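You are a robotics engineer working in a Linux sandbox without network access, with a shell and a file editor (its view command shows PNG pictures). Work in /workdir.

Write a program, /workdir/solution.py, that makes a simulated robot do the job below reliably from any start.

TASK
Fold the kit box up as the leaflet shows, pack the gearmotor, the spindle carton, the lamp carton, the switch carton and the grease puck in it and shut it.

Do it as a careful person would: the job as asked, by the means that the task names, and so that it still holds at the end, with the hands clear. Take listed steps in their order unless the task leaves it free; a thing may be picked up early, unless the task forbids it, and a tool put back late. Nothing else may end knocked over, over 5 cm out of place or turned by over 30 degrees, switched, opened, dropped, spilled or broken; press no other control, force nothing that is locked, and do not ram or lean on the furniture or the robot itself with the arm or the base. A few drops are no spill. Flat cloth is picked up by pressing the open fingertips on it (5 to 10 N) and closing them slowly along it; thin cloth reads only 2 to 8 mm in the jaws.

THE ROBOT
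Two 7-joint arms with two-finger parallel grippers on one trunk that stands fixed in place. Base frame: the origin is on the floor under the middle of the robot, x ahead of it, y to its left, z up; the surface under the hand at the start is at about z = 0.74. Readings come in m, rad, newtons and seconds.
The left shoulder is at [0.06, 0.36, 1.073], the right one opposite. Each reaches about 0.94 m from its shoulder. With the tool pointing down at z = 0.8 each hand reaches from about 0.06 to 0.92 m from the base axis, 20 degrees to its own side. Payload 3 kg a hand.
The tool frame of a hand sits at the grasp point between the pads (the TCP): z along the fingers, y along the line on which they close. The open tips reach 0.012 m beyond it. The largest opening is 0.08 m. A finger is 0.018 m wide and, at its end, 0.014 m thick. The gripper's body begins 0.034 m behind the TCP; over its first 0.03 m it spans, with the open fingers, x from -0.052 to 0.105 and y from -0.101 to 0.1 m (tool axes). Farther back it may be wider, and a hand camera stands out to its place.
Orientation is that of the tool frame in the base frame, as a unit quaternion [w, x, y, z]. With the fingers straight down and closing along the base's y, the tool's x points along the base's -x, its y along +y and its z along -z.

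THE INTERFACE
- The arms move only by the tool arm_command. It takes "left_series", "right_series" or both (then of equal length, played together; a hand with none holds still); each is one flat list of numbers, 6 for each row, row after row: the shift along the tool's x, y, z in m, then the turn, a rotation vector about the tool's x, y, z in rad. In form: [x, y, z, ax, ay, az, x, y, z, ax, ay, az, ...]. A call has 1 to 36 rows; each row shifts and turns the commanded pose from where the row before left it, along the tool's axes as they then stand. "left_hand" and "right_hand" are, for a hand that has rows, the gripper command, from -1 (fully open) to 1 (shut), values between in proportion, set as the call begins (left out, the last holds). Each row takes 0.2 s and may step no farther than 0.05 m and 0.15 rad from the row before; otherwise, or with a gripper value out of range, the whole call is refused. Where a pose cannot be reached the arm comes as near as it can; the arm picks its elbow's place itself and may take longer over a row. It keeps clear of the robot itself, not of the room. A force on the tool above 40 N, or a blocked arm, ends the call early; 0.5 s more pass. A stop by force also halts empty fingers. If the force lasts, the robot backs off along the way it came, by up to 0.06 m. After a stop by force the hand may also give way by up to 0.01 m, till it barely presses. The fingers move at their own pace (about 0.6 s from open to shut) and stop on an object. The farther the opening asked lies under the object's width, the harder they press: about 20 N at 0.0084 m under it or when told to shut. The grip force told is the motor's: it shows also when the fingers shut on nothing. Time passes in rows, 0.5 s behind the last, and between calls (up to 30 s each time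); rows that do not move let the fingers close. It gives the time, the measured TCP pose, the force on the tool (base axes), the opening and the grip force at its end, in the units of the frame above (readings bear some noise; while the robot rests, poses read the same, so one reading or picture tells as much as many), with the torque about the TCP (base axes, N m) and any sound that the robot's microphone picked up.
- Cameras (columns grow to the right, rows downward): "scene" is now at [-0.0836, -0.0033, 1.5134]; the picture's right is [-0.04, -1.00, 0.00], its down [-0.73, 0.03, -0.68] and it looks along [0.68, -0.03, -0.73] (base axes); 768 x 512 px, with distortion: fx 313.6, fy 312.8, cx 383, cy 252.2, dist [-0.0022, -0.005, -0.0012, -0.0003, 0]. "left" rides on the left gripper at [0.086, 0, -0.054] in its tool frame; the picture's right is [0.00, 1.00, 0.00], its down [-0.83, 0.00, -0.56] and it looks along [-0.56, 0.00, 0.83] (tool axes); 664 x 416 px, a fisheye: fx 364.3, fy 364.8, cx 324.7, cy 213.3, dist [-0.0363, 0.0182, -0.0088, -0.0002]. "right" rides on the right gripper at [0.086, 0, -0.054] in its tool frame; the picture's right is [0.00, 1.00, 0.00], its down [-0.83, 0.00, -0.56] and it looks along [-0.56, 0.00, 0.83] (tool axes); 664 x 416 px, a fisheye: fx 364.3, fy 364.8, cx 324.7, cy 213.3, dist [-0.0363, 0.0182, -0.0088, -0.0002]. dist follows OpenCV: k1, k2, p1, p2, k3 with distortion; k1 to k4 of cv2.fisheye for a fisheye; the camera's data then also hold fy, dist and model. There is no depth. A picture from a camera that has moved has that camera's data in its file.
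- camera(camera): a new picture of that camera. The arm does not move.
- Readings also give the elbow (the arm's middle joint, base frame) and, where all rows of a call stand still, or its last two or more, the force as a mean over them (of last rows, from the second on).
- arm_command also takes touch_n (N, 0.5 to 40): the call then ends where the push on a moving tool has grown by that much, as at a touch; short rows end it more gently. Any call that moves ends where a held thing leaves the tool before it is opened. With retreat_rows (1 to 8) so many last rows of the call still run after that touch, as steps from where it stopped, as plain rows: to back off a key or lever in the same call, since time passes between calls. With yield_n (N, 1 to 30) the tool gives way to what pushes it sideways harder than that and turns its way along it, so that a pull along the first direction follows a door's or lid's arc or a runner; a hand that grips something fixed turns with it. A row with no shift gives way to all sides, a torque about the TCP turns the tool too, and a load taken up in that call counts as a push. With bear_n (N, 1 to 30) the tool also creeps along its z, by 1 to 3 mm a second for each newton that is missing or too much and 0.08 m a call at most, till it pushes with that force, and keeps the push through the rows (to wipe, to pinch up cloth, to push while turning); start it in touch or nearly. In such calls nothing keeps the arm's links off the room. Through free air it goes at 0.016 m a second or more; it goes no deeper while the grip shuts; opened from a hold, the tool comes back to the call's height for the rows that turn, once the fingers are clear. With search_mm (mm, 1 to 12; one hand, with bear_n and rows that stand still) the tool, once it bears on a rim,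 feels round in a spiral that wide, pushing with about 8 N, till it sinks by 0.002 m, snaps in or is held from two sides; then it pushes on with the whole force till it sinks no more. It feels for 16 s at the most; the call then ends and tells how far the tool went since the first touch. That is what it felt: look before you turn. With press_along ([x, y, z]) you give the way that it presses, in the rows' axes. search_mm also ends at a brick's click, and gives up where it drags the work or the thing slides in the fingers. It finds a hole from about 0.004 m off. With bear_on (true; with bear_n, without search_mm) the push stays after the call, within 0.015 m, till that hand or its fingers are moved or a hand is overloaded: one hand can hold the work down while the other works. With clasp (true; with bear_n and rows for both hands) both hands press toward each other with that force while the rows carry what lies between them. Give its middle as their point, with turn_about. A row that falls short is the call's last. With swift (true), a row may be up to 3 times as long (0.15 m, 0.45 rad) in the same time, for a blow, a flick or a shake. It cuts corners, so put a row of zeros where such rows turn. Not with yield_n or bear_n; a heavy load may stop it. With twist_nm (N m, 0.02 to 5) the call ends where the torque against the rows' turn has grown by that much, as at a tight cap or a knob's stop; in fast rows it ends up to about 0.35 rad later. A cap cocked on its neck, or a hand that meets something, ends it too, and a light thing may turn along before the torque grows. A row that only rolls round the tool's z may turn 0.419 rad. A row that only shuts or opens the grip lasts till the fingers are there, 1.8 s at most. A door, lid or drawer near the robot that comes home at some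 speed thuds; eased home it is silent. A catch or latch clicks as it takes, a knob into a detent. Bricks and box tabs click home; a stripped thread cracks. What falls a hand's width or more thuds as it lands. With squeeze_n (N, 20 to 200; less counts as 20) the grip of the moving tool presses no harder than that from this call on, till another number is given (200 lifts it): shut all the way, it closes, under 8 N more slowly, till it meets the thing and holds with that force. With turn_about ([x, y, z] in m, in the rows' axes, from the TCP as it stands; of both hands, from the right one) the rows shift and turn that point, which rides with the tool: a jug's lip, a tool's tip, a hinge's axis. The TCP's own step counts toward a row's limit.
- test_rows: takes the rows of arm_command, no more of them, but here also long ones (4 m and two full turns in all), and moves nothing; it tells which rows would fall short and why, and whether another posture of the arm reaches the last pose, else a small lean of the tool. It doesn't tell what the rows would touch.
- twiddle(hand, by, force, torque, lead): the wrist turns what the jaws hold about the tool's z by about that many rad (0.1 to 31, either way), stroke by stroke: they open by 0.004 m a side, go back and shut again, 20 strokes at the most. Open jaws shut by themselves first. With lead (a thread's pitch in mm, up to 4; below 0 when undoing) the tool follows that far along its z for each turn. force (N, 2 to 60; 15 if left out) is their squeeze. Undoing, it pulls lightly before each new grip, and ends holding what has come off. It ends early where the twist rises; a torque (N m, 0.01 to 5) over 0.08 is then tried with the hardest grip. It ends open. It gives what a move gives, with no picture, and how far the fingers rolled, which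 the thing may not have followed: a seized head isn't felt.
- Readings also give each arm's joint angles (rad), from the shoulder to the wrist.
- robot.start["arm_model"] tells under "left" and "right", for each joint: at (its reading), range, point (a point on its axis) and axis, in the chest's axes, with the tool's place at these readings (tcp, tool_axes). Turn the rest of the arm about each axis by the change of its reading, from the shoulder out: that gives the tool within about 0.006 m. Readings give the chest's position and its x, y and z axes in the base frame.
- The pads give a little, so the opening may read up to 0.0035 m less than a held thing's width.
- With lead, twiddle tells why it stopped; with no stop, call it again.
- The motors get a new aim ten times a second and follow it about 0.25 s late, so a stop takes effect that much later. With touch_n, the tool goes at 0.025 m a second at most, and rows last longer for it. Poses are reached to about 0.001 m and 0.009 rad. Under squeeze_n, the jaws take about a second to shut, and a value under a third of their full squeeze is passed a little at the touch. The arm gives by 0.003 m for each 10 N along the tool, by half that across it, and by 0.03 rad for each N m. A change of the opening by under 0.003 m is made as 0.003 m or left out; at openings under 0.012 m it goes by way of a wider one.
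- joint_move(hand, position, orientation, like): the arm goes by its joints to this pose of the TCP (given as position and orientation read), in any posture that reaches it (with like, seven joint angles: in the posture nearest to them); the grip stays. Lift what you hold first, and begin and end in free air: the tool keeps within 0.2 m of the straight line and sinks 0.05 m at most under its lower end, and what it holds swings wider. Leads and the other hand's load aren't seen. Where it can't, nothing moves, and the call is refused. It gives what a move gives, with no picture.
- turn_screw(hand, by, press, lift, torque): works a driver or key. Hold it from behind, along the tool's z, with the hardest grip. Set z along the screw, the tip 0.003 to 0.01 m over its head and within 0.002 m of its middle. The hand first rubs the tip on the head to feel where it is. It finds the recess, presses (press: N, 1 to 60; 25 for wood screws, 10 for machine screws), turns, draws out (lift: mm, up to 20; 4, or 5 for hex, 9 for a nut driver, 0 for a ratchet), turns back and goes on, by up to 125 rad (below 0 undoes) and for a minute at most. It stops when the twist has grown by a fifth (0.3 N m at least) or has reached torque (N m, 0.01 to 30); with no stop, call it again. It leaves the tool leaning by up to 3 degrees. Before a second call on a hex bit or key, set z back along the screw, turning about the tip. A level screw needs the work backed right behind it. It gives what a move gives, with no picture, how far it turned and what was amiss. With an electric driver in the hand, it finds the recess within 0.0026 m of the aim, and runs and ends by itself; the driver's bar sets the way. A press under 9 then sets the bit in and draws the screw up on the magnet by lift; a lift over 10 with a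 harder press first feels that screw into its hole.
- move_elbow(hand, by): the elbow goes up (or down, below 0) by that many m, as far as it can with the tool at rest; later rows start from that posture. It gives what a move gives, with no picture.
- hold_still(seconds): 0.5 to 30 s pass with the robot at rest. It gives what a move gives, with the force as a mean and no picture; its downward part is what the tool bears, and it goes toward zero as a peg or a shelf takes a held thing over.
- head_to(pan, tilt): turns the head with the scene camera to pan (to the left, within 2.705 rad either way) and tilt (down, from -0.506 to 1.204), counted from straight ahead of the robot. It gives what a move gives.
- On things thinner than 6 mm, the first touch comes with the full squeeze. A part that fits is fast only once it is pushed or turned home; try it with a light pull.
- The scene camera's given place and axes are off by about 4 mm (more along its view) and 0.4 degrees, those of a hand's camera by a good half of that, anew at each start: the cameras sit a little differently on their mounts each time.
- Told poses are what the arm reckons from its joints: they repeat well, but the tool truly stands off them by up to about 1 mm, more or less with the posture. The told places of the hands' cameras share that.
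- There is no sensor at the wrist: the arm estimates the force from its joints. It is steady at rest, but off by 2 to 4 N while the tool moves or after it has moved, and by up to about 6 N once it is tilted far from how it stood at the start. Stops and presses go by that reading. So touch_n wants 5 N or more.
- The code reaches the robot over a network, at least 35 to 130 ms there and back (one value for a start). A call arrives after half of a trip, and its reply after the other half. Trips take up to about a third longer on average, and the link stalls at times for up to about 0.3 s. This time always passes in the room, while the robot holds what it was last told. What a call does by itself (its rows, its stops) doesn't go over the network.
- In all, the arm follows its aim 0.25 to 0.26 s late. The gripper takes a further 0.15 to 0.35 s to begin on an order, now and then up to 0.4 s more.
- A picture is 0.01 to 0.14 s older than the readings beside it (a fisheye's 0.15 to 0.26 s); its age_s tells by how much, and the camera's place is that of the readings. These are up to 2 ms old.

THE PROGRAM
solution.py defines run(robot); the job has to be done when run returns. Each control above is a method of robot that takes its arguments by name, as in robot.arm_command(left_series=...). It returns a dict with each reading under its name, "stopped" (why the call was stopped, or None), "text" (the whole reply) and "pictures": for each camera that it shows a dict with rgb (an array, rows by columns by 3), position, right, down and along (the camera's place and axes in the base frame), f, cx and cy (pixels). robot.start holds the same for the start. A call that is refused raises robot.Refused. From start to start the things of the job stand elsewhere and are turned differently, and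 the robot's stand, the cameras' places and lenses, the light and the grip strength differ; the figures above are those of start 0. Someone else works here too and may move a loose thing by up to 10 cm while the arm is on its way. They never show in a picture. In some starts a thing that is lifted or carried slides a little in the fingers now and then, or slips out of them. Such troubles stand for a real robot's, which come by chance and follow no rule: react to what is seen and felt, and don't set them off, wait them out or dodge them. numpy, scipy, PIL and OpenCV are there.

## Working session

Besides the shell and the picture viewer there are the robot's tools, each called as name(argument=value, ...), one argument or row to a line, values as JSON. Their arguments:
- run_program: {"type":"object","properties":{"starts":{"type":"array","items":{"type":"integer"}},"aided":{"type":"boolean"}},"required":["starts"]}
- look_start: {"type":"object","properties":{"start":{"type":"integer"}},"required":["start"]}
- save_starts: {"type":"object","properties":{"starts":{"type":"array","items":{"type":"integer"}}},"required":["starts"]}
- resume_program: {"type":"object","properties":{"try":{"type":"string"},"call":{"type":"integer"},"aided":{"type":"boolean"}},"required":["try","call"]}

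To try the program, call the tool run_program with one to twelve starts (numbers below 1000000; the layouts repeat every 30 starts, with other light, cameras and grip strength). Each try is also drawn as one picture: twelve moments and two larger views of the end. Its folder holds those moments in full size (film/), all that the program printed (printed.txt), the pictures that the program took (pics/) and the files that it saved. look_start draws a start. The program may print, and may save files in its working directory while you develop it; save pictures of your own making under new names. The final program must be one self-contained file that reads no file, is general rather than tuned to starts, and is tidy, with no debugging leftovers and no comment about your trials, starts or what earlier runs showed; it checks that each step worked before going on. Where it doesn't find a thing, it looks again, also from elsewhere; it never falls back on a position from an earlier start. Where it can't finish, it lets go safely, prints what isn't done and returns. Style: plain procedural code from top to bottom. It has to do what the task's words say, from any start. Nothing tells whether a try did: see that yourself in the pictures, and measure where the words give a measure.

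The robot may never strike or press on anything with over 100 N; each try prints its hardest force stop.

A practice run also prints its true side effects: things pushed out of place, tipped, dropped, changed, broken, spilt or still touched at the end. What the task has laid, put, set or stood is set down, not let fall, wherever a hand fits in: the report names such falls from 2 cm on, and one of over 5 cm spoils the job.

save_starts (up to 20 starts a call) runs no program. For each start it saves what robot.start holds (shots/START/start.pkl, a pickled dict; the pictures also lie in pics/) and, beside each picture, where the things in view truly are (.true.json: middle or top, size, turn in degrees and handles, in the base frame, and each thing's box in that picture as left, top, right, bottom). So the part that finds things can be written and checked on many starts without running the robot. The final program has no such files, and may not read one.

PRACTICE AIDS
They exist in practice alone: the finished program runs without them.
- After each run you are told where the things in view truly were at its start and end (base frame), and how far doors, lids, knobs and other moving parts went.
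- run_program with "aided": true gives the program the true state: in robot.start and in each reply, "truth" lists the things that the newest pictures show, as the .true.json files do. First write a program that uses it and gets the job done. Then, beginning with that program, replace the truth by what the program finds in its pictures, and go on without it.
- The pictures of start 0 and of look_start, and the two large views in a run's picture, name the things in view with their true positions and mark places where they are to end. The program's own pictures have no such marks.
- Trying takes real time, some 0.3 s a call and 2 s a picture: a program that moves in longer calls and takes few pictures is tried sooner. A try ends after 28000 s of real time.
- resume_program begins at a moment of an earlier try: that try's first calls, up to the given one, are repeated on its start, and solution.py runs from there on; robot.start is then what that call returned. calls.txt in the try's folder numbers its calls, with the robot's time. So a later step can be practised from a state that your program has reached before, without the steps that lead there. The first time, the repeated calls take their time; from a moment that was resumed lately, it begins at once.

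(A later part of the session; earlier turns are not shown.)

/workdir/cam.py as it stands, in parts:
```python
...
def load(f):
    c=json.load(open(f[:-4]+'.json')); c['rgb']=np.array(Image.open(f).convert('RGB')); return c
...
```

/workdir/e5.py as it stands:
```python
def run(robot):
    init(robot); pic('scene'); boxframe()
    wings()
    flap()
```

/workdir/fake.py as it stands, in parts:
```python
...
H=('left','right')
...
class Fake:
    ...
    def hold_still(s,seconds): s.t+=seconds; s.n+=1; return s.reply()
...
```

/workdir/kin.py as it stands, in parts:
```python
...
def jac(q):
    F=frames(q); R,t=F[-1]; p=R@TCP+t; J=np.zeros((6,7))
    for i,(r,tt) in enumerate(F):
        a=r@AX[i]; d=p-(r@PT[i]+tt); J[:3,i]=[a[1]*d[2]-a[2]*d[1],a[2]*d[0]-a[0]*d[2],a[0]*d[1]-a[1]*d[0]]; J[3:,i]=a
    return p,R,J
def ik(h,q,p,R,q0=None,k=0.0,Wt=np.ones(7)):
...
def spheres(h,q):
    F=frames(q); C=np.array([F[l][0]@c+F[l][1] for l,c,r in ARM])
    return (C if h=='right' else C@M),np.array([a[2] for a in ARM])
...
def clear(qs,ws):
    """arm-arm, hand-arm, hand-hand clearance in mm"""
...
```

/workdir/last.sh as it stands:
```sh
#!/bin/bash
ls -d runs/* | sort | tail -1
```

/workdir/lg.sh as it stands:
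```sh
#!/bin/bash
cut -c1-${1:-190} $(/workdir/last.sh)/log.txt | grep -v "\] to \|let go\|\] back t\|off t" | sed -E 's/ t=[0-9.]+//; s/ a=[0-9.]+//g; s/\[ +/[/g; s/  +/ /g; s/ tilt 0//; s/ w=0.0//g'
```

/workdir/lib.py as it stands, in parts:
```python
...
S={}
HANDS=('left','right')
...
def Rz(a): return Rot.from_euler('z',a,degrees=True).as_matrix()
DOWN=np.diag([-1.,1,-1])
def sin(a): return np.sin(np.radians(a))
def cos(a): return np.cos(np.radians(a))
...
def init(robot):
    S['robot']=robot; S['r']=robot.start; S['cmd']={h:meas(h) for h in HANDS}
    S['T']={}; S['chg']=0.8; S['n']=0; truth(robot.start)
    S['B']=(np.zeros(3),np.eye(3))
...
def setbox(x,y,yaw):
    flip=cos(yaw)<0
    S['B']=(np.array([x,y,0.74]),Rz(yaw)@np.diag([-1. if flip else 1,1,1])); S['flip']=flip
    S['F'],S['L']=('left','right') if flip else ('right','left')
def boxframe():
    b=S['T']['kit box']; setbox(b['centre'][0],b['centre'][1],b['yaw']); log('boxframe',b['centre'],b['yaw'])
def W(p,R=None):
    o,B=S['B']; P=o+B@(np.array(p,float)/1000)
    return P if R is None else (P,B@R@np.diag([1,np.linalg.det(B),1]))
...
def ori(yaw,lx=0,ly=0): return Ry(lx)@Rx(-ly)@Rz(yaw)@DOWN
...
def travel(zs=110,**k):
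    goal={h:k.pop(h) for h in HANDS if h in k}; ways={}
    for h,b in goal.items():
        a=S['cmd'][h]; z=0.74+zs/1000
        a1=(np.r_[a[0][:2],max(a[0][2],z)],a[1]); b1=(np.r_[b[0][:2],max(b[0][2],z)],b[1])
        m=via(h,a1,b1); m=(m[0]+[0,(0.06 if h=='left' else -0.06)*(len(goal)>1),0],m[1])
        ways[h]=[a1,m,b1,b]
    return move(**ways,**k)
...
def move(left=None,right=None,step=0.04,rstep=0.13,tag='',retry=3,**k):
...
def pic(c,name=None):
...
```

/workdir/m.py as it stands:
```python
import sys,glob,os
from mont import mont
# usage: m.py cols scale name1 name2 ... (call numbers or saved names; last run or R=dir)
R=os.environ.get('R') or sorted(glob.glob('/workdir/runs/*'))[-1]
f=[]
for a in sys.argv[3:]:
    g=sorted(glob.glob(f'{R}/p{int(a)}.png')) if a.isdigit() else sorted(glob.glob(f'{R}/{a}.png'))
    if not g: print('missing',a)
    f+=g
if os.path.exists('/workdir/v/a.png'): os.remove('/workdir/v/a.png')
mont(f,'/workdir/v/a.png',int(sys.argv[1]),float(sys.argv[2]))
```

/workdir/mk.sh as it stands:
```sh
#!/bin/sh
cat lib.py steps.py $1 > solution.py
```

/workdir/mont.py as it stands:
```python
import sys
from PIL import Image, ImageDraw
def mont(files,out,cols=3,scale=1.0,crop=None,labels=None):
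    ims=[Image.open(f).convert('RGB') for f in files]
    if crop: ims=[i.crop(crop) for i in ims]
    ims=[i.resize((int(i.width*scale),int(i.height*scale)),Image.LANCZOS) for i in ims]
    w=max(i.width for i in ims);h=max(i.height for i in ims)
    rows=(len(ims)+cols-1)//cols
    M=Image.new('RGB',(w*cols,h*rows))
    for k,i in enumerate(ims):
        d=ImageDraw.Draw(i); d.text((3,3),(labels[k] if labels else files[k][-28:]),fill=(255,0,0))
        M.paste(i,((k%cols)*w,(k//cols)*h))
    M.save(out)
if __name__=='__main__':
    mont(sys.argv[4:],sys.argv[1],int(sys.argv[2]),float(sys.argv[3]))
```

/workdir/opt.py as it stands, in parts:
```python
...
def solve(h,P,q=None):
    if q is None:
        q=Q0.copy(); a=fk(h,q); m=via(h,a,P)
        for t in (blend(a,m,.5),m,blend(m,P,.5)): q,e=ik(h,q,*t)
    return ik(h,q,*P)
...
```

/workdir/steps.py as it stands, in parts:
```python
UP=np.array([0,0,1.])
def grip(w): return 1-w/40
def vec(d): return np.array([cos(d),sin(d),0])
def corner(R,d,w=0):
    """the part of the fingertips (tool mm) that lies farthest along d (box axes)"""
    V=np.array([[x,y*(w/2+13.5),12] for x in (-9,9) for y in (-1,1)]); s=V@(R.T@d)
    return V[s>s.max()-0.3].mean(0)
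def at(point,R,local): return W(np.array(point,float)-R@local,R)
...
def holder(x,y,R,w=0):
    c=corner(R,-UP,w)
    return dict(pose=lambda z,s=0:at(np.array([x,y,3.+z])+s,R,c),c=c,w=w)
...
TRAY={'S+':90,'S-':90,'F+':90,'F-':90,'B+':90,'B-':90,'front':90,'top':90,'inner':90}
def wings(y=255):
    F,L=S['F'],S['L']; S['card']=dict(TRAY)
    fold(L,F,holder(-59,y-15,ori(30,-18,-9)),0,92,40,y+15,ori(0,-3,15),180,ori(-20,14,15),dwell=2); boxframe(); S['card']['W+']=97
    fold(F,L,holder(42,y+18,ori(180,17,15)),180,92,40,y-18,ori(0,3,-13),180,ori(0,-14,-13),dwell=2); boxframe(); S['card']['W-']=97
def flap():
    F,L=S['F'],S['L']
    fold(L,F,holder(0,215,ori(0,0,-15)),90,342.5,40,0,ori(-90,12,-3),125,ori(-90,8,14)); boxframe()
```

```bash
cd /workdir; cat > o2.py <<'E'
exec(open('/workdir/opt.py').read())
setbox(0.57,-0.11,0)
def near(h,P,like):
    q,e=solve(h,P)
    for i in range(30):
        p,R,J=jac(q); N=np.eye(7)-np.linalg.pinv(J)@J
        q,e=ik(h,q+0.5*N@(like-q),*P)
    return q,e
def case(d,hinge,L,H,across,R2,p,h,th):
    u=vec(d); c=corner(R2,-UP-.3*u); r=L-10
    return {p:at(u*(hinge+r*cos(th))+[0,across,r*sin(th)+1],R2,c),h:H['pose'](0)}
y=255
C={'farwing':case(0,92,40,holder(-59,y-15,ori(30,-18,-9)),y+15,ori(-20,8,15),'left','right',170),
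'nearwing':case(180,92,40,holder(42,y+18,ori(180,17,15)),y-18,ori(0,-8,-13),'right','left',170),
'farside':case(0,96.5,48,holder(-59,15,ori(-30,-18,9)),-15,ori(20,14,-15),'right','left',148),
'nearside':case(180,96.5,48,holder(52,-18,ori(180,17,-15)),18,ori(0,-14,13),'left','right',148)}
for n,P in C.items():
    for q1,q3 in ((0.2,0.1),(-0.3,0.6),(-0.7,1.0),(-1.1,1.3),(0.7,-0.4)):
        q={}
        for h in HANDS:
            a,_=solve(h,P[h]); like=a.copy(); like[0]=q1+a[0]-.2; like[2]=q3; q[h],e=near(h,P[h],like)
        print(n,q1,q3,np.round(clear(q,{'left':0,'right':0})),np.round(q['left'],1),np.round(q['right'],1),np.round([spheres(h,q[h])[0][13] for h in HANDS],2).tolist())
E
python3 o2.py
```

```text
farwing 0.2 0.1 [38. 55. 18.] [ 0.1  0.7  0.2  1.9  0.3  0.6 -0.3] [ 0.8  0.8 -0.   1.9 -0.5  0.1  0.8] [[0.33, 0.33, 1.25], [0.27, -0.17, 1.24]]
farwing -0.3 0.6 [32. 55. 18.] [-0.1  0.8  0.4  1.9 -0.   0.6 -0.1] [ 0.6  0.8  0.1  1.9 -0.8  0.2  1. ] [[0.34, 0.38, 1.24], [0.3, -0.2, 1.23]]
farwing -0.7 1.0 [32. 55. 18.] [-0.3  0.8  0.6  1.9 -0.2  0.6  0. ] [ 0.4  0.9  0.4  1.8 -1.2  0.4  1.1] [[0.35, 0.41, 1.22], [0.33, -0.24, 1.22]]
farwing -1.1 1.3 [34. 55. 18.] [-0.4  0.9  0.7  1.9 -0.4  0.6  0.1] [ 0.2  1.   0.6  1.8 -1.4  0.5  1.2] [[0.35, 0.43, 1.21], [0.35, -0.28, 1.19]]
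farwing 0.7 -0.4 [51. 55. 18.] [ 0.4  0.7 -0.1  1.9  0.6  0.7 -0.5] [ 0.9  0.8 -0.1  1.9 -0.3  0.1  0.6] [[0.32, 0.28, 1.26], [0.26, -0.16, 1.24]]
nearwing 0.2 0.1 [30. 67. 30.] [-0.2  0.8  0.5  1.9 -0.1  0.8 -2.8] [ 0.7  0.8  0.1  1.9 -0.1  0.2  0.9] [[0.34, 0.4, 1.23], [0.28, -0.18, 1.24]]
nearwing -0.3 0.6 [34. 67. 30.] [-0.4  0.9  0.7  1.9 -0.4  0.8 -2.6] [ 0.6  0.8  0.2  1.9 -0.3  0.2  1. ] [[0.35, 0.44, 1.2], [0.29, -0.2, 1.24]]
nearwing -0.7 1.0 [40. 67. 30.] [-0.5  1.   0.9  1.9 -0.6  0.9 -2.5] [ 0.5  0.8  0.3  1.9 -0.6  0.3  1.2] [[0.35, 0.47, 1.18], [0.31, -0.22, 1.23]]
nearwing -1.1 1.3 [45. 66. 30.] [-0.6  1.1  0.9  1.8 -0.7  0.9 -2.5] [ 0.3  0.9  0.5  1.9 -0.9  0.3  1.4] [[0.35, 0.49, 1.16], [0.33, -0.24, 1.21]]
nearwing 0.7 -0.4 [33. 67. 30.] [ 0.1  0.7  0.2  1.9  0.2  0.8 -3. ] [0.8 0.8 0.  1.9 0.1 0.2 0.7] [[0.33, 0.34, 1.25], [0.26, -0.17, 1.24]]
farside 0.2 0.1 [66. 53. 26.] [ 0.8  0.7 -0.1  2.  -0.5  0.1  0.7] [ 0.2  0.8  0.2  1.7  0.3  0.8 -0.2] [[0.27, 0.18, 1.25], [0.34, -0.32, 1.24]]
farside -0.3 0.6 [61. 53. 26.] [ 0.7  0.7  0.   2.  -0.8  0.1  0.9] [-0.1  0.8  0.5  1.7 -0.   0.8 -0. ] [[0.29, 0.21, 1.25], [0.35, -0.37, 1.22]]
farside -0.7 1.0 [61. 53. 26.] [ 0.3  0.8  0.4  1.9 -1.2  0.3  1.2] [-0.2  0.9  0.6  1.7 -0.2  0.8  0.1] [[0.33, 0.26, 1.23], [0.36, -0.4, 1.21]]
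farside -1.1 1.3 [64. 53. 26.] [ 0.1  0.9  0.6  1.9 -1.5  0.5  1.2] [-0.3  1.   0.7  1.7 -0.4  0.8  0.2] [[0.35, 0.3, 1.21], [0.36, -0.42, 1.19]]
farside 0.7 -0.4 [75. 53. 26.] [ 0.9  0.7 -0.1  2.  -0.4  0.1  0.6] [ 0.5  0.8 -0.1  1.7  0.6  0.9 -0.4] [[0.26, 0.17, 1.25], [0.32, -0.27, 1.24]]
nearside 0.2 0.1 [54. 77. 48.] [ 0.8  0.7  0.   2.1 -0.2  0.1  1. ] [-0.2  0.9  0.5  1.8 -0.1  0.8 -2.8] [[0.26, 0.19, 1.27], [0.35, -0.39, 1.22]]
nearside -0.3 0.6 [57. 73. 48.] [ 0.7  0.7  0.   2.1 -0.4  0.1  1.1] [-0.4  1.   0.7  1.8 -0.4  0.8 -2.6] [[0.27, 0.2, 1.26], [0.36, -0.43, 1.19]]
nearside -0.7 1.0 [62. 71. 48.] [ 0.6  0.7  0.1  2.  -0.6  0.1  1.3] [-0.5  1.1  0.9  1.8 -0.6  0.9 -2.5] [[0.28, 0.21, 1.26], [0.36, -0.45, 1.16]]
nearside -1.1 1.3 [66. 68. 48.] [ 0.3  0.8  0.5  2.  -1.2  0.3  1.6] [-0.5  1.2  1.   1.8 -0.7  0.9 -2.4] [[0.33, 0.27, 1.24], [0.36, -0.47, 1.14]]
nearside 0.7 -0.4 [59. 79. 48.] [ 0.8  0.7 -0.   2.1 -0.1  0.1  0.9] [ 0.1  0.8  0.3  1.8  0.2  0.8 -3. ] [[0.25, 0.18, 1.27], [0.34, -0.33, 1.24]]
```

```bash
cd /workdir; python3 - <<'E'
s=open('steps.py').read()
s=s.replace("holder(-59,y-15,ori(30,-18,-9)),0,92,40,y+15,ori(0,-3,15),180,ori(-20,14,15)","holder(-62,y-20,ori(30,-18,-12)),0,92,40,y+20,ori(0,-3,15),180,ori(-20,14,17)")
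s=s.replace("holder(42,y+18,ori(180,17,15)),180,92,40,y-18,ori(0,3,-13),180,ori(0,-14,-13)","holder(44,y+22,ori(180,17,16)),180,92,40,y-22,ori(0,3,-13),180,ori(0,-14,-16)")
s=s.replace("holder(0,215,ori(0,0,-15))","holder(0,215,ori(90,0,-12))")
open('steps.py','w').write(s)
E
./mk.sh e5.py; python3 fake.py 4 -v | grep "over\|BAD"
```

```text
10 over aa 38 ha 53 hh 11 tab 13 lim 63 q6 6 card 37 err 0 
25 over aa 30 ha 56 hh 23 tab 16 lim 49 q6 0 card 6 err 0 
33 hold aa 85 ha 91 hh 76 tab 26 lim 72 q6 55 card 0 err 0 BAD
34 catch aa 79 ha 82 hh 66 tab 26 lim 72 q6 55 card 0 err 0 BAD
35 catch aa 75 ha 76 hh 60 tab 26 lim 72 q6 55 card 0 err 0 BAD
36 lift aa 69 ha 67 hh 48 tab 26 lim 72 q6 55 card 0 err 0 BAD
38 ease aa 71 ha 71 hh 51 tab 27 lim 69 q6 40 card 0 err 0 BAD
40 over aa 66 ha 49 hh 23 tab 27 lim 69 q6 40 card 0 err 0 BAD
42 back aa 72 ha 56 hh 31 tab 32 lim 67 q6 43 card 0 err 0 BAD
43 let go aa 98 ha 98 hh 73 tab 32 lim 67 q6 46 card 0 err 0 BAD
```

```bash
cd /workdir; sed -i 's/holder(0,215,ori(90,0,-12))/holder(0,212,ori(90,0,-5))/' steps.py; ./mk.sh e5.py; python3 fake.py 4 -v | grep "over\|BAD"
```

```text
10 over aa 38 ha 53 hh 11 tab 13 lim 63 q6 6 card 37 err 0 
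25 over aa 30 ha 56 hh 23 tab 16 lim 49 q6 0 card 6 err 0 
40 over aa 43 ha 37 hh 17 tab 27 lim 69 q6 40 card 2 err 0 
```

resume_program(
  try="043_start4",
  call=140,
  aided=true,
)

```text
start 4: the program ran to its end; ended at 309 s after 44 calls; force stops 0; side effects: none; picture: runs/044_start4/film.png
truly, at the start (base frame, m): kit box middle [0.568, -0.111, 0.741], turned 3.0 degrees; gearmotor middle [0.458, 0.394, 0.756], turned -148.0 degrees; kit box inside top [0.568, -0.11, 0.743], turned 3.0 degrees; spindle carton middle [0.526, -0.386, 0.757], turned -97.0 degrees; lamp carton middle [0.575, -0.473, 0.756], turned -122.0 degrees; switch carton middle [0.801, -0.406, 0.751], turned 125.0 degrees; grease puck middle [0.662, 0.34, 0.755], turned 50.0 degrees; kit box left front ear middle [0.453, -0.244, 0.741], turned to -0.0 degrees (shut 90.0, open 0.0); kit box inner wall middle [0.576, -0.291, 0.741], turned to 0.0 degrees (shut 90.0, open 0.0); kit box wall top middle [0.575, -0.264, 0.741], turned to 0.0 degrees (shut 90.0, open 0.0); kit box front wall middle [0.574, -0.237, 0.741], turned to -0.0 degrees (shut 90.0, open 0.0); kit box left back ear middle [0.441, 0.008, 0.741], turned to 0.0 degrees (shut 90.0, open 0.0); kit box left lid wing middle [0.445, 0.133, 0.741], turned to 0.0 degrees (shut 90.0, open 0.0); kit box left side middle [0.447, -0.117, 0.741], turned to 0.0 degrees (shut 90.0, open 0.0); kit box back wall middle [0.562, 0.014, 0.741], turned to -0.0 degrees (shut 90.0, open 0.0); kit box lid middle [0.556, 0.135, 0.741], turned to 0.0 degrees (shut 90.0, open 0.0)
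truly, at the end (base frame, m): kit box middle [0.586, -0.111, 0.741], turned 3.0 degrees; gearmotor middle [0.458, 0.394, 0.756], turned -148.0 degrees; kit box inside top [0.586, -0.109, 0.743], turned 3.0 degrees; spindle carton middle [0.526, -0.386, 0.757], turned -97.0 degrees; lamp carton middle [0.575, -0.473, 0.756], turned -122.0 degrees; grease puck middle [0.662, 0.34, 0.755], turned 50.0 degrees; kit box lid middle [0.574, 0.135, 0.741], turned to -0.0 degrees (shut 90.0, open 0.0); kit box lid flap middle [0.568, 0.24, 0.759], turned to 63.1 degrees (shut 90.0, open 0.0); kit box right lid wing middle [0.663, 0.143, 0.76], turned to 98.9 degrees (shut 90.0, open 0.0); kit box left lid wing middle [0.484, 0.134, 0.76], turned to 97.7 degrees (shut 90.0, open 0.0); kit box back wall middle [0.58, 0.015, 0.741], turned to 0.0 degrees (shut 90.0, open 0.0); kit box right back ear middle [0.651, -0.008, 0.766], turned to 87.3 degrees (shut 90.0, open 0.0); kit box left back ear middle [0.512, -0.016, 0.766], turned to 88.9 degrees (shut 90.0, open 0.0); kit box right side middle [0.683, -0.106, 0.766], turned to 89.2 degrees (shut 90.0, open 0.0); kit box left side middle [0.49, -0.116, 0.766], turned to 89.2 degrees (shut 90.0, open 0.0); kit box inner wall middle [0.591, -0.206, 0.766], turned to 89.7 degrees (shut 90.0, open 0.0)
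truly, parts that move: kit box left front ear turns from 90 (shut) to 0 (open) degrees: -0 at the start, -0 to 90.7 on the way, 89.6 at the end; kit box inner wall turns from 90 (shut) to 0 (open) degrees: 0 at the start, 0 to 102.9 on the way, 89.7 at the end; kit box wall top turns from 90 (shut) to 0 (open) degrees: 0 at the start, 0 to 89.5 on the way, 89.5 at the end; kit box front wall turns from 90 (shut) to 0 (open) degrees: -0 at the start, -0 to 90.4 on the way, 89.4 at the end; kit box left back ear turns from 90 (shut) to 0 (open) degrees: 0 at the start, 0 to 89 on the way, 88.9 at the end; kit box left lid wing turns from 90 (shut) to 0 (open) degrees: 0 at the start, 0 to 171.4 on the way, 97.7 at the end; kit box left side turns from 90 (shut) to 0 (open) degrees: 0 at the start, 0 to 89.2 on the way, 89.2 at the end; kit box back wall turns from 90 (shut) to 0 (open) degrees: -0 at the start, -0.2 to -0 on the way, 0 at the end
```

```bash
cd /workdir; ./lg.sh 170; python3 m.py 3 0.75 11 16 26 31 41 44
```

```text
[1] pic scene: WT=90, IW=90, FW=89, LFE=90, LBE=89, RFE=90, RBE=87 box [576. -113. 742.] yaw 1.0
boxframe [0.576, -0.113, 0.742] 1.0
[3] hold l: p=[143. 265.3 15.7] e=[-1.2 0.3 2.7] F=[-2 1 4] r: p=[-64.5 249.1 17. ] e=[1.2 0.7 10.3] F=[-2 -4 19] 
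[4] catch l: p=[139.2 267. 15.9] e=[4.4 1.9 1.7] F=[13 1 -1] 
[5] catch l: p=[135.3 268.9 18.1] e=[7.1 3.8 3.9] F=[18 3 0] 
edge -4.6 holder -3.5 z0 0.2 z 2.4 dz -3.7
[6] lift l: p=[121.9 268.7 44.7] e=[4.5 3.6 3.1] F=[10 5 2] 
[7] pic left: RLW=48, LS=89, RS=89 box [-1. 2. 2.] yaw 1.0
[8] ease l: p=[141. 263.4 20. ] e=[-0.7 -0.1 0.8] F=[3 -3 2] 
[9] pic left: RLW=20 box [-1. 2. 2.] yaw 1.0
[10] over l: p=[65.7 264.1 21.2] e=[-0.3 0.7 3.5] F=[-3 0 8] 
[11] pic left: RLW=172 box [-0.9 3. 2. ] yaw 1.0
[13] pic left: box [-0.9 3. 2. ] yaw 1.0
[16] pic left: RLW=99 box [0. 2. 2.] yaw 1.0
boxframe [0.576, -0.111, 0.742] 1.0
[18] hold l: p=[40.2 267.8 17.3] e=[0.3 0.5 8.1] F=[-9 3 23] r: p=[-144. 244.4 15. ] e=[0.3 1. 2.3] F=[-1 -2 5] 
[19] catch r: p=[-140. 245.2 14.8] e=[-5.2 1.7 1.3] F=[-12 -2 7] 
[20] catch r: p=[-136.7 246.1 15.1] e=[-8.5 2.7 1.6] F=[-18 -1 9] 
edge -3.3 holder -3.8 z0 -0.1 z -0.1 dz -1.6
[21] lift r: p=[-123.9 244.5 37.7] e=[-5.9 1. -1.9] F=[-15 -3 4] 
[22] pic right: LLW=35 box [10. -0.2 2. ] yaw 2.0
[23] ease r: p=[-147.1 243. 17. ] e=[1. 0.3 -0.2] F=[3 -2 1] 
[24] pic right: LLW=15 box [10. -0.2 2. ] yaw 2.0
[25] over r: p=[-69.7 244.4 20.6] e=[2.9 1.7 4.1] F=[7 3 6] 
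[26] pic right: LLW=170 box [10. -0.2 2. ] yaw 2.0
[28] pic right: LLW=171 box [10. -0.2 2. ] yaw 2.0
[31] pic right: LLW=98 box [8. -0.1 1. ] yaw 2.0
boxframe [0.584, -0.111, 0.741] 2.0
[33] hold l: p=[-10.6 394.5 15.3] e=[-0. -0.3 2.8] F=[-2 1 7] r: p=[1.4 221.2 15.2] e=[1.4 1.3 10.5] F=[-5 -4 21] 
[34] catch l: p=[-9.6 391.1 15.4] e=[1.1 5.6 1.6] F=[-2 12 6] 
[35] catch l: p=[-9.2 389.1 15.5] e=[1.4 10.2 1.7] F=[0 23 6] 
edge -1.4 holder -1.6 z0 0.3 z 0.4 dz -1.6
[36] lift l: p=[-9.2 376.2 41.8] e=[1.4 7.8 3.1] F=[-2 18 11] 
[37] pic left: LF=43 box [2.9 -2.1 2. ] yaw 3.0
[38] ease l: p=[-12.1 397.4 15.9] e=[-0.1 -0.2 0.1] F=[-1 -1 0] 
[39] pic left: LF=19 box [3. -1.1 2. ] yaw 3.0
[40] over l: p=[-11.5 337. 37.8] e=[0.5 0.9 1.1] F=[-2 3 2] 
[41] pic left: LF=124 box [3. -1.1 2. ] yaw 3.0
[44] pic left: LF=63 box [2. -0.1 1. ] yaw 3.0
boxframe [0.586, -0.111, 0.741] 3.0
```

```bash
cd /workdir
cat >> steps.py <<'E'
def chain(bw,lh,s,t=0):
    """(y,z) of the point s along the lid and t outside its middle plane"""
    a=bw+lh
    return np.array([0,101.5+48*cos(bw)+s*cos(a)+t*sin(a),1.5+48*sin(bw)+s*sin(a)-t*cos(a)])
def split(a): return (a-min(a*.4,12),min(a*.4,12)) if a<102 else (90,a-90)
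def behind(a,R,c,s=183,gap=0):
    lean=np.degrees(np.arcsin(-R[1,2]))
    if a<90-lean: return at(chain(*split(a),194+gap*cos(a+lean),1+gap)+R[:,2]*12,R,c)
    return at(chain(*split(a),s,1.5+gap),R,c)
def lift_lid():
    F,L=S['F'],S['L']; H=holder(0,-55,ori(90)); S['card']=dict(TRAY)
    def G(a,up=0):
        f=np.interp(a,[0,30],[72,62]); R=ori(0,0,90-a-f)
        return W(chain(*split(a),193)+(27+up)*np.array([0,cos(a+f),sin(a+f)]),R)
    travel(110,**{L:G(0,30),F:H['pose'](6),L+'_hand':grip(36),F+'_hand':1},tag='to flap')
    move(**{L:G(0),F:H['pose'](-7)},step=0.005,tag='hold')
    move(**{L:G(0),L+'_hand':1},tag='grip'); pic(L)
    move(**{L:[G(a) for a in range(5,56,5)]},step=0.02,tag='raise'); pic(L)
    move(**{L:[G(a) for a in (45,35,25,20)]},step=0.02,tag='ease')
    move(**{L:[G(20)]*3+[G(20,45)],L+'_hand':grip(44)},step=0.02,tag='free'); pic(L)
    R=ori(-90,0,35); c=corner(R,np.array([0,-1,1.])); c=np.array([-9,0,12.])
    travel(190,**{L:behind(16,R,c,gap=14),L+'_hand':1},tag='to lid')
    move(**{L:[behind(a,R,c) for a in range(20,106,5)]},step=0.02,tag='up'); pic(L); pic('scene')
    move(**{L:[behind(a,R,c) for a in range(95,39,-10)]+[behind(40,R,c,gap=25)]},step=0.03,tag='ease')
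    move(**{F:H['pose'](80)},step=0.02,tag='let go'); pic('scene'); boxframe()
PLACES={'gearmotor':(50,17,-37,46,90),'spindle carton':(54,24,42,53,90),'lamp carton':(32,22,52,-42,90),'switch carton':(34,17,-51,-40,0),'grease puck':(42,20,6,-36,0)}
def park(h): return (np.array([0.42,0.36 if h=='left' else -0.36,1.05]),DOWN)
def pack():
    S['card']={**TRAY,'back':42,'lid':6,'W+':98,'W-':98,'flap':63}
    travel(300,left=park('left'),right=park('right'),tag='to park'); pic('scene')
    for name,(w,z,x,y,yaw) in PLACES.items():
        t=S['T'][name]; p=np.array(t['centre']); h='left' if p[1]>0 else 'right'
        a=(t['yaw']+90)%180-90 if name!='grease puck' else 0
        if name=='spindle carton': a=(a+45)%90-45
        R=Rz(a)@DOWN; G=(np.r_[p[:2],0.74+z/1000],R); o='left' if h=='right' else 'right'
        travel(300,**{h:(G[0]+[0,0,0.09],R),h+'_hand':grip(min(80,w+22))},tag='to item'); pic(h)
        move(**{h:G},step=0.02,tag='down')
        move(**{h:G,h+'_hand':1},tag='grip')
        move(**{h:[(G[0]+[0,0,0.05],R)]*4},step=0.02,tag='weigh'); pic(h)
        P=lambda up:W([x,y,z+3+up],ori(yaw))
        travel(300,**{h:P(50)},tag='to box')
        move(**{h:P(0.5)},step=0.008,tag='put')
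        move(**{h:P(0.5),h+'_hand':grip(w+8)},tag='open')
        move(**{h:P(70)},step=0.02,tag='up'); pic(h)
        if name in('gearmotor','switch carton','grease puck'): travel(300,**{h:park(h)},tag='to park')
    pic('scene'); boxframe()
E
cat > e5.py <<'E'
def run(robot):
    init(robot); pic('scene'); boxframe()
    lift_lid()
    pack()
E
./mk.sh e5.py; python3 fake.py 4 -v | grep "BAD\|calls\| up \|raise"; tail -3 runs/044_start4/calls.txt; python3 -c "
import json
for t in json.load(open('shots/4/pics/000_scene.true.json'))['things'][:8]: print(t)"
```

```text
3 hold aa 237 ha 270 hh 999 tab 28 lim 69 q6 36 card -4 err 0 BAD
4 grip aa 237 ha 270 hh 999 tab 28 lim 72 q6 36 card -4 err 0 BAD
6 raise aa 100 ha 101 hh 169 tab 46 lim 66 q6 36 card -4 err 0 BAD
8 ease aa 117 ha 112 hh 176 tab 46 lim 66 q6 36 card -4 err 0 BAD
9 free aa 204 ha 220 hh 243 tab 46 lim 65 q6 36 card -4 err 0 BAD
11 to lid aa 235 ha 220 hh 999 tab 17 lim 57 q6 36 card -4 err 0 BAD
12 up aa 115 ha 55 hh 140 tab 30 lim 69 q6 36 card -4 err 0 BAD
15 ease aa 133 ha 73 hh 152 tab 46 lim 69 q6 36 card -4 err 0 BAD
26 to box aa 98 ha 101 hh 101 tab 104 lim 0 q6 35 card 52 err 18 BAD [ 1.3  0.8 -0.6  1.8  0.7  0.8  2. ] [-0.1 -0.6  0.1  2.7  0.1  1.  -0.1]
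29 up aa 143 ha 104 hh 201 tab 71 lim 10 q6 70 card 9 err 0 
31 to park aa 94 ha 100 hh 102 tab 159 lim 0 q6 82 card 82 err 0 BAD [ 1.2 -1.1 -1.   2.6 -0.9  1.4  0.7] [-0.1 -0.6  0.1  2.7  0.1  1.  -0.1]
40 open aa 370 ha 288 hh 999 tab 61 lim 43 q6 58 card -1 err 0 BAD
41 up aa 341 ha 268 hh 999 tab 78 lim 43 q6 60 card 15 err 0 
51 open aa 441 ha 362 hh 999 tab 59 lim 43 q6 51 card -2 err 0 BAD
52 up aa 416 ha 344 hh 999 tab 76 lim 43 q6 54 card 13 err 0 
63 up aa 412 ha 341 hh 999 tab 71 lim 43 q6 34 card 11 err 0 
72 to box aa 216 ha 216 hh 165 tab 107 lim 0 q6 102 card -9 err 182 BAD [ 2.9 -1.7 -1.6  1.4 -1.7  1.5  1.4] [-0.  -0.6  0.   2.7  0.   1.  -0. ]
73 put aa 332 ha 256 hh 999 tab 63 lim 0 q6 102 card -25 err 169 BAD [ 2.9 -1.7 -1.6  1.4 -1.7  1.5  1.4] [-0.  -0.6  0.   2.7  0.   1.  -0. ]
74 open aa 348 ha 270 hh 999 tab 63 lim 0 q6 102 card -25 err 169 BAD [ 2.9 -1.7 -1.6  1.4 -1.7  1.5  1.4] [-0.  -0.6  0.   2.7  0.   1.  -0. ]
75 up aa 323 ha 248 hh 999 tab 77 lim 0 q6 102 card -21 err 165 BAD [ 2.9 -1.7 -1.6  1.4 -1.7  1.6  1.4] [-0.  -0.6  0.   2.7  0.   1.  -0. ]
77 to park aa 224 ha 195 hh 136 tab 161 lim 0 q6 102 card 14 err 182 BAD [ 1.5 -1.5 -1.   2.6 -1.1  1.8  0.9] [-0.  -0.6  0.   2.7  0.   1.  -0. ]
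calls 78 time 140
182 306.8 s arm_command
183 308.3 s arm_command
184 308.4 s camera
{'name': 'kit box', 'centre': [0.568, -0.111, 0.741], 'size': [0.193, 0.203, 0.003], 'yaw': 3.0, 'tilt': 0, 'foot_top_z': [0.74, 0.743], 'box': [377, 237, 461, 296]}
{'name': 'gearmotor', 'centre': [0.458, 0.394, 0.756], 'size': [0.066, 0.05, 0.033], 'yaw': -148.0, 'tilt': 0, 'foot_top_z': [0.74, 0.773], 'box': [207, 289, 231, 311]}
{'name': 'kit box inside', 'top': [0.568, -0.11, 0.743], 'size': [0.166, 0.166], 'yaw': 3.0}
{'name': 'spindle carton', 'centre': [0.526, -0.386, 0.757], 'size': [0.054, 0.054, 0.034], 'yaw': -97.0, 'tilt': 0, 'foot_top_z': [0.74, 0.774], 'box': [509, 258, 536, 282]}
{'name': 'lamp carton', 'centre': [0.575, -0.473, 0.756], 'size': [0.068, 0.032, 0.032], 'yaw': -122.0, 'tilt': 0, 'foot_top_z': [0.74, 0.772], 'box': [533, 244, 565, 268]}
{'name': 'switch carton', 'centre': [0.801, -0.406, 0.751], 'size': [0.054, 0.034, 0.022], 'yaw': 125.0, 'tilt': 0, 'foot_top_z': [0.74, 0.762], 'box': [493, 200, 512, 213]}
{'name': 'grease puck', 'centre': [0.662, 0.34, 0.755], 'size': [0.042, 0.042, 0.03], 'yaw': 50.0, 'tilt': 0, 'foot_top_z': [0.74, 0.77], 'box': [247, 231, 264, 249]}
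{'name': 'kit box left front ear', 'centre': [0.453, -0.244, 0.741], 'handles': [[0.464, -0.267, 0.741]], 'moves': 'turns', 'axis': [-1.0, -0.05, 0.0], 'pivot': [0.451, -0.215, 0.741], 'now': -0.0, 'shut_open': [90.0, 0.0], 'box': [460, 290, 487, 306]}
```

```bash
cd /workdir; python3 - <<'E'
s=open('steps.py').read()
s=s.replace("(50,17,-37,46,90)","(50,17,-37,46,-90)").replace("np.array([0.42,0.36 if h=='left' else -0.36,1.05])","np.array([0.52,0.40 if h=='left' else -0.40,1.04])")
s=s.replace("a=(t['yaw']+90)%180-90 if name!='grease puck' else 0","m=-45 if h=='left' else 45; a=(t['yaw']+90-m)%180-90+m if name!='grease puck' else 0")
open('steps.py','w').write(s)
E
./mk.sh e5.py; python3 fake.py 4 -v | grep "BAD\|calls" | tail -8
```

```text
8 ease aa 117 ha 112 hh 176 tab 46 lim 66 q6 36 card -4 err 0 BAD
9 free aa 204 ha 220 hh 243 tab 46 lim 65 q6 36 card -4 err 0 BAD
11 to lid aa 235 ha 220 hh 999 tab 17 lim 57 q6 36 card -4 err 0 BAD
12 up aa 115 ha 55 hh 140 tab 30 lim 69 q6 36 card -4 err 0 BAD
15 ease aa 133 ha 73 hh 152 tab 46 lim 69 q6 36 card -4 err 0 BAD
40 open aa 352 ha 314 hh 999 tab 61 lim 63 q6 56 card -1 err 0 BAD
51 open aa 409 ha 386 hh 999 tab 59 lim 63 q6 50 card -2 err 0 BAD
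calls 78 time 139
```

resume_program(
  try="044_start4",
  call=183,
  aided=true,
)

```text
start 4: the program ran to its end; ended at 473 s after 79 calls; force stops 1, the hardest at 40 N; side effects: kit spindle broken; picture: runs/045_start4/film.png
truly, at the start (base frame, m): kit box middle [0.568, -0.111, 0.741], turned 3.0 degrees; gearmotor middle [0.458, 0.394, 0.756], turned -148.0 degrees; kit box inside top [0.568, -0.11, 0.743], turned 3.0 degrees; spindle carton middle [0.526, -0.386, 0.757], turned -97.0 degrees; lamp carton middle [0.575, -0.473, 0.756], turned -122.0 degrees; switch carton middle [0.801, -0.406, 0.751], turned 125.0 degrees; grease puck middle [0.662, 0.34, 0.755], turned 50.0 degrees; kit box left front ear middle [0.453, -0.244, 0.741], turned to -0.0 degrees (shut 90.0, open 0.0); kit box inner wall middle [0.576, -0.291, 0.741], turned to 0.0 degrees (shut 90.0, open 0.0); kit box wall top middle [0.575, -0.264, 0.741], turned to 0.0 degrees (shut 90.0, open 0.0); kit box front wall middle [0.574, -0.237, 0.741], turned to -0.0 degrees (shut 90.0, open 0.0); kit box left back ear middle [0.441, 0.008, 0.741], turned to 0.0 degrees (shut 90.0, open 0.0); kit box left lid wing middle [0.445, 0.133, 0.741], turned to 0.0 degrees (shut 90.0, open 0.0); kit box left side middle [0.447, -0.117, 0.741], turned to 0.0 degrees (shut 90.0, open 0.0); kit box back wall middle [0.562, 0.014, 0.741], turned to -0.0 degrees (shut 90.0, open 0.0); kit box lid middle [0.556, 0.135, 0.741], turned to 0.0 degrees (shut 90.0, open 0.0)
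truly, at the end (base frame, m): kit box middle [0.589, -0.117, 0.741], turned 3.0 degrees; gearmotor middle [0.548, -0.072, 0.759], turned 97.0 degrees; kit box inside top [0.588, -0.115, 0.743], turned 3.0 degrees; spindle carton middle [0.627, -0.061, 0.76], turned 3.0 degrees; lamp carton middle [0.574, -0.547, 0.756], turned -123.0 degrees; switch carton middle [0.537, -0.159, 0.754], turned 3.0 degrees; grease puck middle [0.594, -0.153, 0.758], turned 53.0 degrees; kit box wall top middle [0.594, -0.215, 0.79], turned to 89.4 degrees (shut 90.0, open 0.0); kit box lid flap middle [0.57, 0.233, 0.77], turned to 63.2 degrees (shut 90.0, open 0.0); kit box left front ear middle [0.526, -0.219, 0.766], turned to 89.6 degrees (shut 90.0, open 0.0); kit box front wall middle [0.594, -0.219, 0.766], turned to 89.4 degrees (shut 90.0, open 0.0); kit box inner wall middle [0.593, -0.211, 0.766], turned to 89.7 degrees (shut 90.0, open 0.0); kit box left lid wing middle [0.486, 0.127, 0.767], turned to 97.7 degrees (shut 90.0, open 0.0); kit box left side middle [0.492, -0.122, 0.766], turned to 89.2 degrees (shut 90.0, open 0.0); kit box lid middle [0.576, 0.129, 0.748], turned to -0.9 degrees (shut 90.0, open 0.0); kit box right lid wing middle [0.665, 0.136, 0.767], turned to 98.8 degrees (shut 90.0, open 0.0)
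truly, parts that move: kit box left front ear turns from 90 (shut) to 0 (open) degrees: -0 at the start, -0 to 89.6 on the way, 89.6 at the end; kit box inner wall turns from 90 (shut) to 0 (open) degrees: 0 at the start, 0 to 89.7 on the way, 89.7 at the end; kit box wall top turns from 90 (shut) to 0 (open) degrees: 0 at the start, 0 to 89.5 on the way, 89.4 at the end; kit box front wall turns from 90 (shut) to 0 (open) degrees: -0 at the start, -0 to 89.4 on the way, 89.4 at the end; kit box left back ear turns from 90 (shut) to 0 (open) degrees: 0 at the start, 0 to 89 on the way, 88.9 at the end; kit box left lid wing turns from 90 (shut) to 0 (open) degrees: 0 at the start, 0 to 171.4 on the way, 97.7 at the end; kit box left side turns from 90 (shut) to 0 (open) degrees: 0 at the start, 0 to 89.2 on the way, 89.2 at the end; kit box back wall turns from 90 (shut) to 0 (open) degrees: -0 at the start, -0.1 to 3.2 on the way, 3.2 at the end
```

```bash
cd /workdir; ./lg.sh 190 | grep -v "\] up \|\] open\|\] put" ; grep "STOP" runs/045_start4/log.txt | cut -c1-300
```

```text
[1] pic scene: LF=63, RLW=99, LLW=98, RBE=87, LBE=89, RS=89, LS=89 box [586. -111. 741.] yaw 3.0
boxframe [0.586, -0.111, 0.741] 3.0
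[3] hold l: p=[-0.3 350.7 27.9] e=[-0.3 -0.1 0.7] F=[0 0 -2] w=36.0 r: p=[1.2 -54.3 14.7] e=[1.2 0.7 6.7] F=[-3 -2 17] 
[4] grip l: p=[-0.3 351.1 28.2] e=[-0.3 0.3 1. ] F=[1 2 -2] w=2.6 
[5] pic left: LF=72, IW=90, FW=89, WT=90, RFE=90, LFE=90 box [1. -0.1 1. ] yaw 3.0
[6] raise l: p=[-1.4 234.6 217. ] e=[-1.4 -0.5 0.6] F=[3 3 0] w=2.6 
[7] pic left: LF=62, L=16 box [1.1 0.9 1. ] yaw 3.0
[8] ease l: p=[-0.4 332.6 104.8] e=[-0.4 0.6 0.4] F=[0 2 0] w=2.6 
[9] free l: p=[-0.9 335.3 150.1] e=[-0.9 -0.4 0.8] F=[-1 0 -1] w=43.9 
[10] pic left: LF=63, L=1 box [1. -0.1 1. ] yaw 3.0
[14] pic left: BW=3, L=-1 box [1.7 -6.1 1. ] yaw 3.0
[15] pic scene: box [1.7 -6.1 1. ] yaw 3.0
[16] ease l: p=[0.2 321.3 127.7] e=[0.2 -0.2 -0.1] F=[0 -1 -1] 
[18] pic scene: box [0.7 -6. 1. ] yaw 3.0
boxframe [0.587, -0.117, 0.741] 3.0
[20] pic scene: box [0. 0. 1.] yaw 3.0
[22] pic left: box [0. 0. 1.] yaw 3.0
[23] down l: p=[-101.2 516.7 15.9] e=[0.9 -0.3 -1.1] F=[-1 0 -1] w=72.3 
[24] grip l: p=[-101.3 516.8 16. ] e=[0.8 -0.2 -1. ] F=[-1 0 -1] w=48.8 
[25] weigh l: p=[-101.3 516.6 66.6] e=[0.8 -0.4 -0.4] F=[0 0 -2] w=48.8 
[26] pic left: box [0. 0. 1.] yaw 3.0
[31] pic left: box [0. 0. 1.] yaw 3.0
[34] pic right: box [0. 0. 1.] yaw 3.0
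[35] down r: p=[-74.9 -265.4 23.4] e=[0.1 -0. -0.6] F=[0 1 3] w=76.6 
[36] grip r: p=[-74.9 -265.6 24.5] e=[0.1 -0.2 0.5] F=[2 -1 3] w=45.5 heard: crack
[37] weigh r: p=[-74.8 -265. 74. ] e=[0.2 0.4 -0. ] F=[2 1 1] w=45.5 
[38] pic right: box [0. 0. 1.] yaw 3.0
[43] pic right: box [1. -0.1 1. ] yaw 3.0
[45] pic right: box [1. -0.1 1. ] yaw 3.0
[46] down r: p=[-30.5 -355.4 22. ] e=[0.1 -0.5 0. ] F=[1 0 1] w=53.5 
[47] grip r: p=[-30.5 -355.2 22.2] e=[0.1 -0.3 0.2] F=[1 1 1] 
[48] weigh r: p=[-31.1 -354.6 72.3] e=[-0.5 0.3 0.3] F=[0 1 1] 
[49] pic right: box [1. -0.1 1. ] yaw 3.0
[54] pic right: box [2. -0.1 1. ] yaw 3.0
[56] pic right: box [2. -0.1 1. ] yaw 3.0
[57] down r: p=[198.6 -299.9 17.7] e=[-0. -0.1 0.7] F=[3 1 0] w=56.1 
[58] grip r: p=[198.4 -300.2 17.4] e=[-0.2 -0.4 0.4] F=[3 0 1] w=33.3 
[59] weigh r: p=[198.4 -299.8 67.8] e=[-0.2 0. 0.8] F=[1 -1 2] w=33.3 
[60] pic right: box [2. -0.1 1. ] yaw 3.0
[65] pic right: box [2. -0.1 1. ] yaw 3.0
[68] pic left: box [2. -0.1 1. ] yaw 3.0
[69] down l: p=[98.7 451.4 20.1] e=[-0.2 -1.1 0.1] F=[1 0 -1] w=63.7 
[70] grip l: p=[98.6 451.3 19.8] e=[-0.3 -1.2 -0.2] F=[1 0 -1] w=40.3 
[71] weigh l: p=[98.9 452.1 69.7] e=[0.1 -0.3 -0.3] F=[-1 1 -1] w=40.3 
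[72] pic left: box [2. -0.1 1. ] yaw 3.0
[77] pic left: box [2. -0.1 1. ] yaw 3.0
[79] pic scene: box [2. -0.1 1. ] yaw 3.0
boxframe [0.589, -0.117, 0.741] 3.0
[11] to lid t=331.1 l: p=[ -0.  356.8  51.9] e=[-0.   1.5  6.1] a=0.3 F=[1 1 0] w=0.0 STOP stopped in row 20 (left hand): the force on the tool passed its limit at 40 N (the reading 
```

```bash
cd /workdir
python3 m.py 3 0.75 22 34 45 56 68 77
```

```text
(no output)
```

View /workdir/v/a.png

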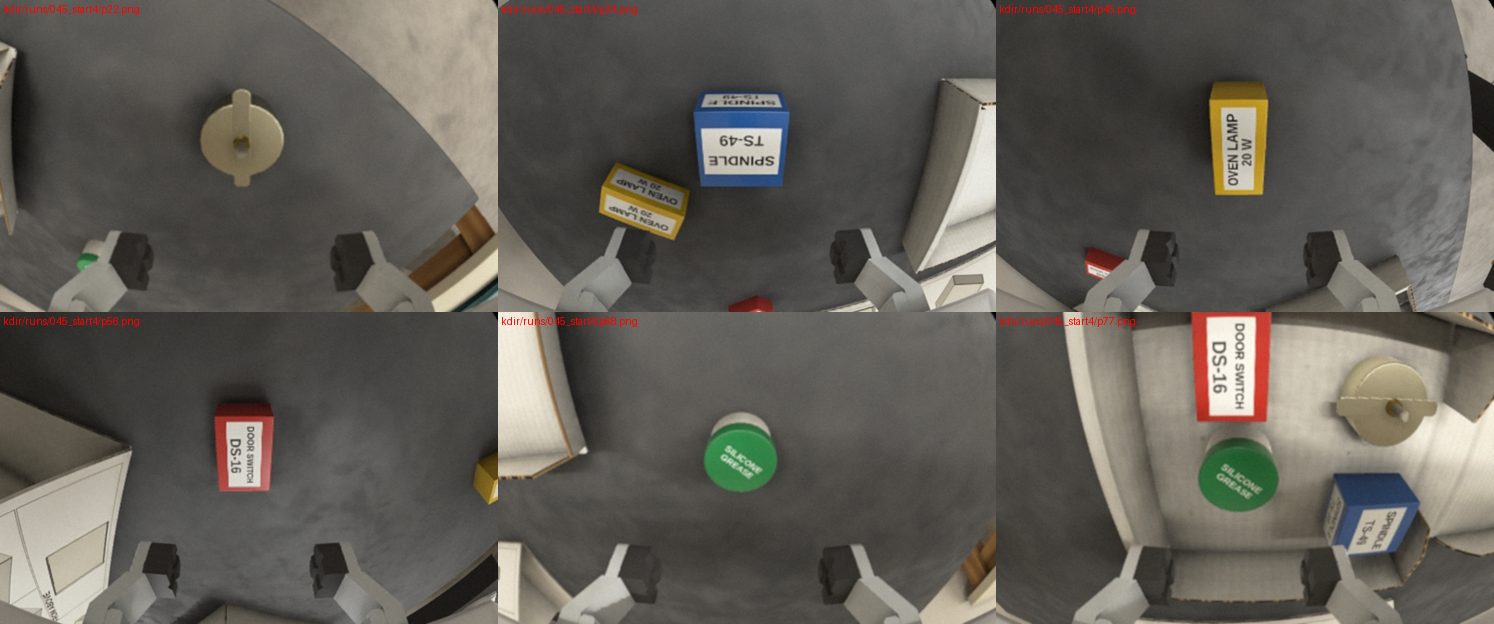

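```bash
cd /workdir; python3 - <<'E'
s=open('steps.py').read()
s=s.replace("""    travel(190,**{L:behind(16,R,c,gap=14),L+'_hand':1},tag='to lid')
    move(**{L:[behind(a,R,c) for a in range(20,106,5)]}""","""    a=behind(18,R,c); out=W([0,50,0])-W([0,0,0])
    travel(170,**{L:(a[0]+out,R and 0 or a[1]) if 0 else (a[0]+out,a[1]),L+'_hand':1},tag='to lid')
    move(**{L:[behind(a,R,c) for a in range(18,106,5)]}""").replace("(a[0]+out,R and 0 or a[1]) if 0 else ","")
s+="""
def shut():
    F,L=S['F'],S['L']; S['card']=dict(TRAY)
    R=ori(0,0,25); c=np.array([0,-53.5,12]); ci=np.array([0,-40,12.])
    RF=ori(90,0,-15); cf=np.array([-9,0,12.])
    A=lambda a,s,gap=0,R=R:at(chain(90,a-90,s,1.5+gap),R,ci)
    def T(a,f,r=26):
        return chain(90,a-90,193)+r*np.array([0,cos(a+f),sin(a+f)])+1.5*np.array([0,sin(a+f),-cos(a+f)])
    a=behind(42,R,c); out=W([0,50,0])-W([0,0,0])
    travel(270,**{L:(a[0]+out,a[1]),F:at([0,-175,90],RF,cf),L+'_hand':-1,F+'_hand':1},tag='to lid')
    move(**{L:[behind(a,R,c) for a in range(42,126,6)]},step=0.02,tag='forward'); pic(F); pic('scene')
    move(**{L:[behind(a,R,c,s) for a,s in ((128,160),(133,130),(138,105),(144,90))]+[A(155,75),A(165,74),A(165,80)]},step=0.012,tag='lower'); pic(F); pic('scene')
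    move(**{F:[at(T(165,f),RF,cf) for f in range(45,106,10)]},step=0.01,tag='tuck'); pic(F)
    move(**{L:[A(168,80),A(171,80),A(173,80)],F:[at([0,y,z],RF,cf) for y,z in ((-86.5,64),(-87.5,56),(-92,54))]},step=0.004,tag='enter'); pic(F)
    R2=ori(0,0,12)
    move(**{L:[A(177,80),A(180,80,-3,R2)],F:[at([0,-105,56],RF,cf),at([0,-115,80],RF,cf)]},step=0.004,tag='press'); pic(F); pic('scene')
    move(**{L:[A(180,74,2,R2),A(180,74,40,R2),A(180,20,120,R2)]},step=0.01,tag='off'); pic(F); pic('scene')
    S['robot'].hold_still(seconds=20); pic(F); pic('scene')
"""
open('steps.py','w').write(s)
open('e5.py','w').write("""def run(robot):
    init(robot); pic('scene'); boxframe()
    lift_lid()
    shut()
""")
E
./mk.sh e5.py; python3 fake.py 4 -v | tail -12;  tail -3 runs/045_start4/calls.txt
```

```text
11 to lid aa 235 ha 220 hh 999 tab 36 lim 56 q6 36 card -4 err 0 BAD
12 up aa 121 ha 61 hh 144 tab 36 lim 69 q6 36 card -4 err 0 BAD
15 ease aa 136 ha 76 hh 154 tab 46 lim 69 q6 36 card -4 err 0 BAD
16 let go aa 278 ha 286 hh 305 tab 59 lim 69 q6 39 card 8 err 0 
18 to lid aa 266 ha 299 hh 304 tab 112 lim 63 q6 54 card 104 err 0 
19 forward aa 139 ha 89 hh 165 tab 112 lim 64 q6 54 card 107 err 0 
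22 lower aa 118 ha 91 hh 137 tab 52 lim 73 q6 38 card 44 err 0 
25 tuck aa 34 ha 86 hh 48 tab 54 lim 73 q6 38 card 44 err 0 
27 enter aa 31 ha 81 hh 47 tab 43 lim 75 q6 37 card 33 err 0 
29 press aa 36 ha 85 hh 55 tab 39 lim 74 q6 36 card 29 err 0 
32 off aa 52 ha 73 hh 65 tab 68 lim 74 q6 48 card 42 err 0 
calls 37 time 79
260 466.7 s camera
261 472.5 s arm_command
262 472.6 s camera
```

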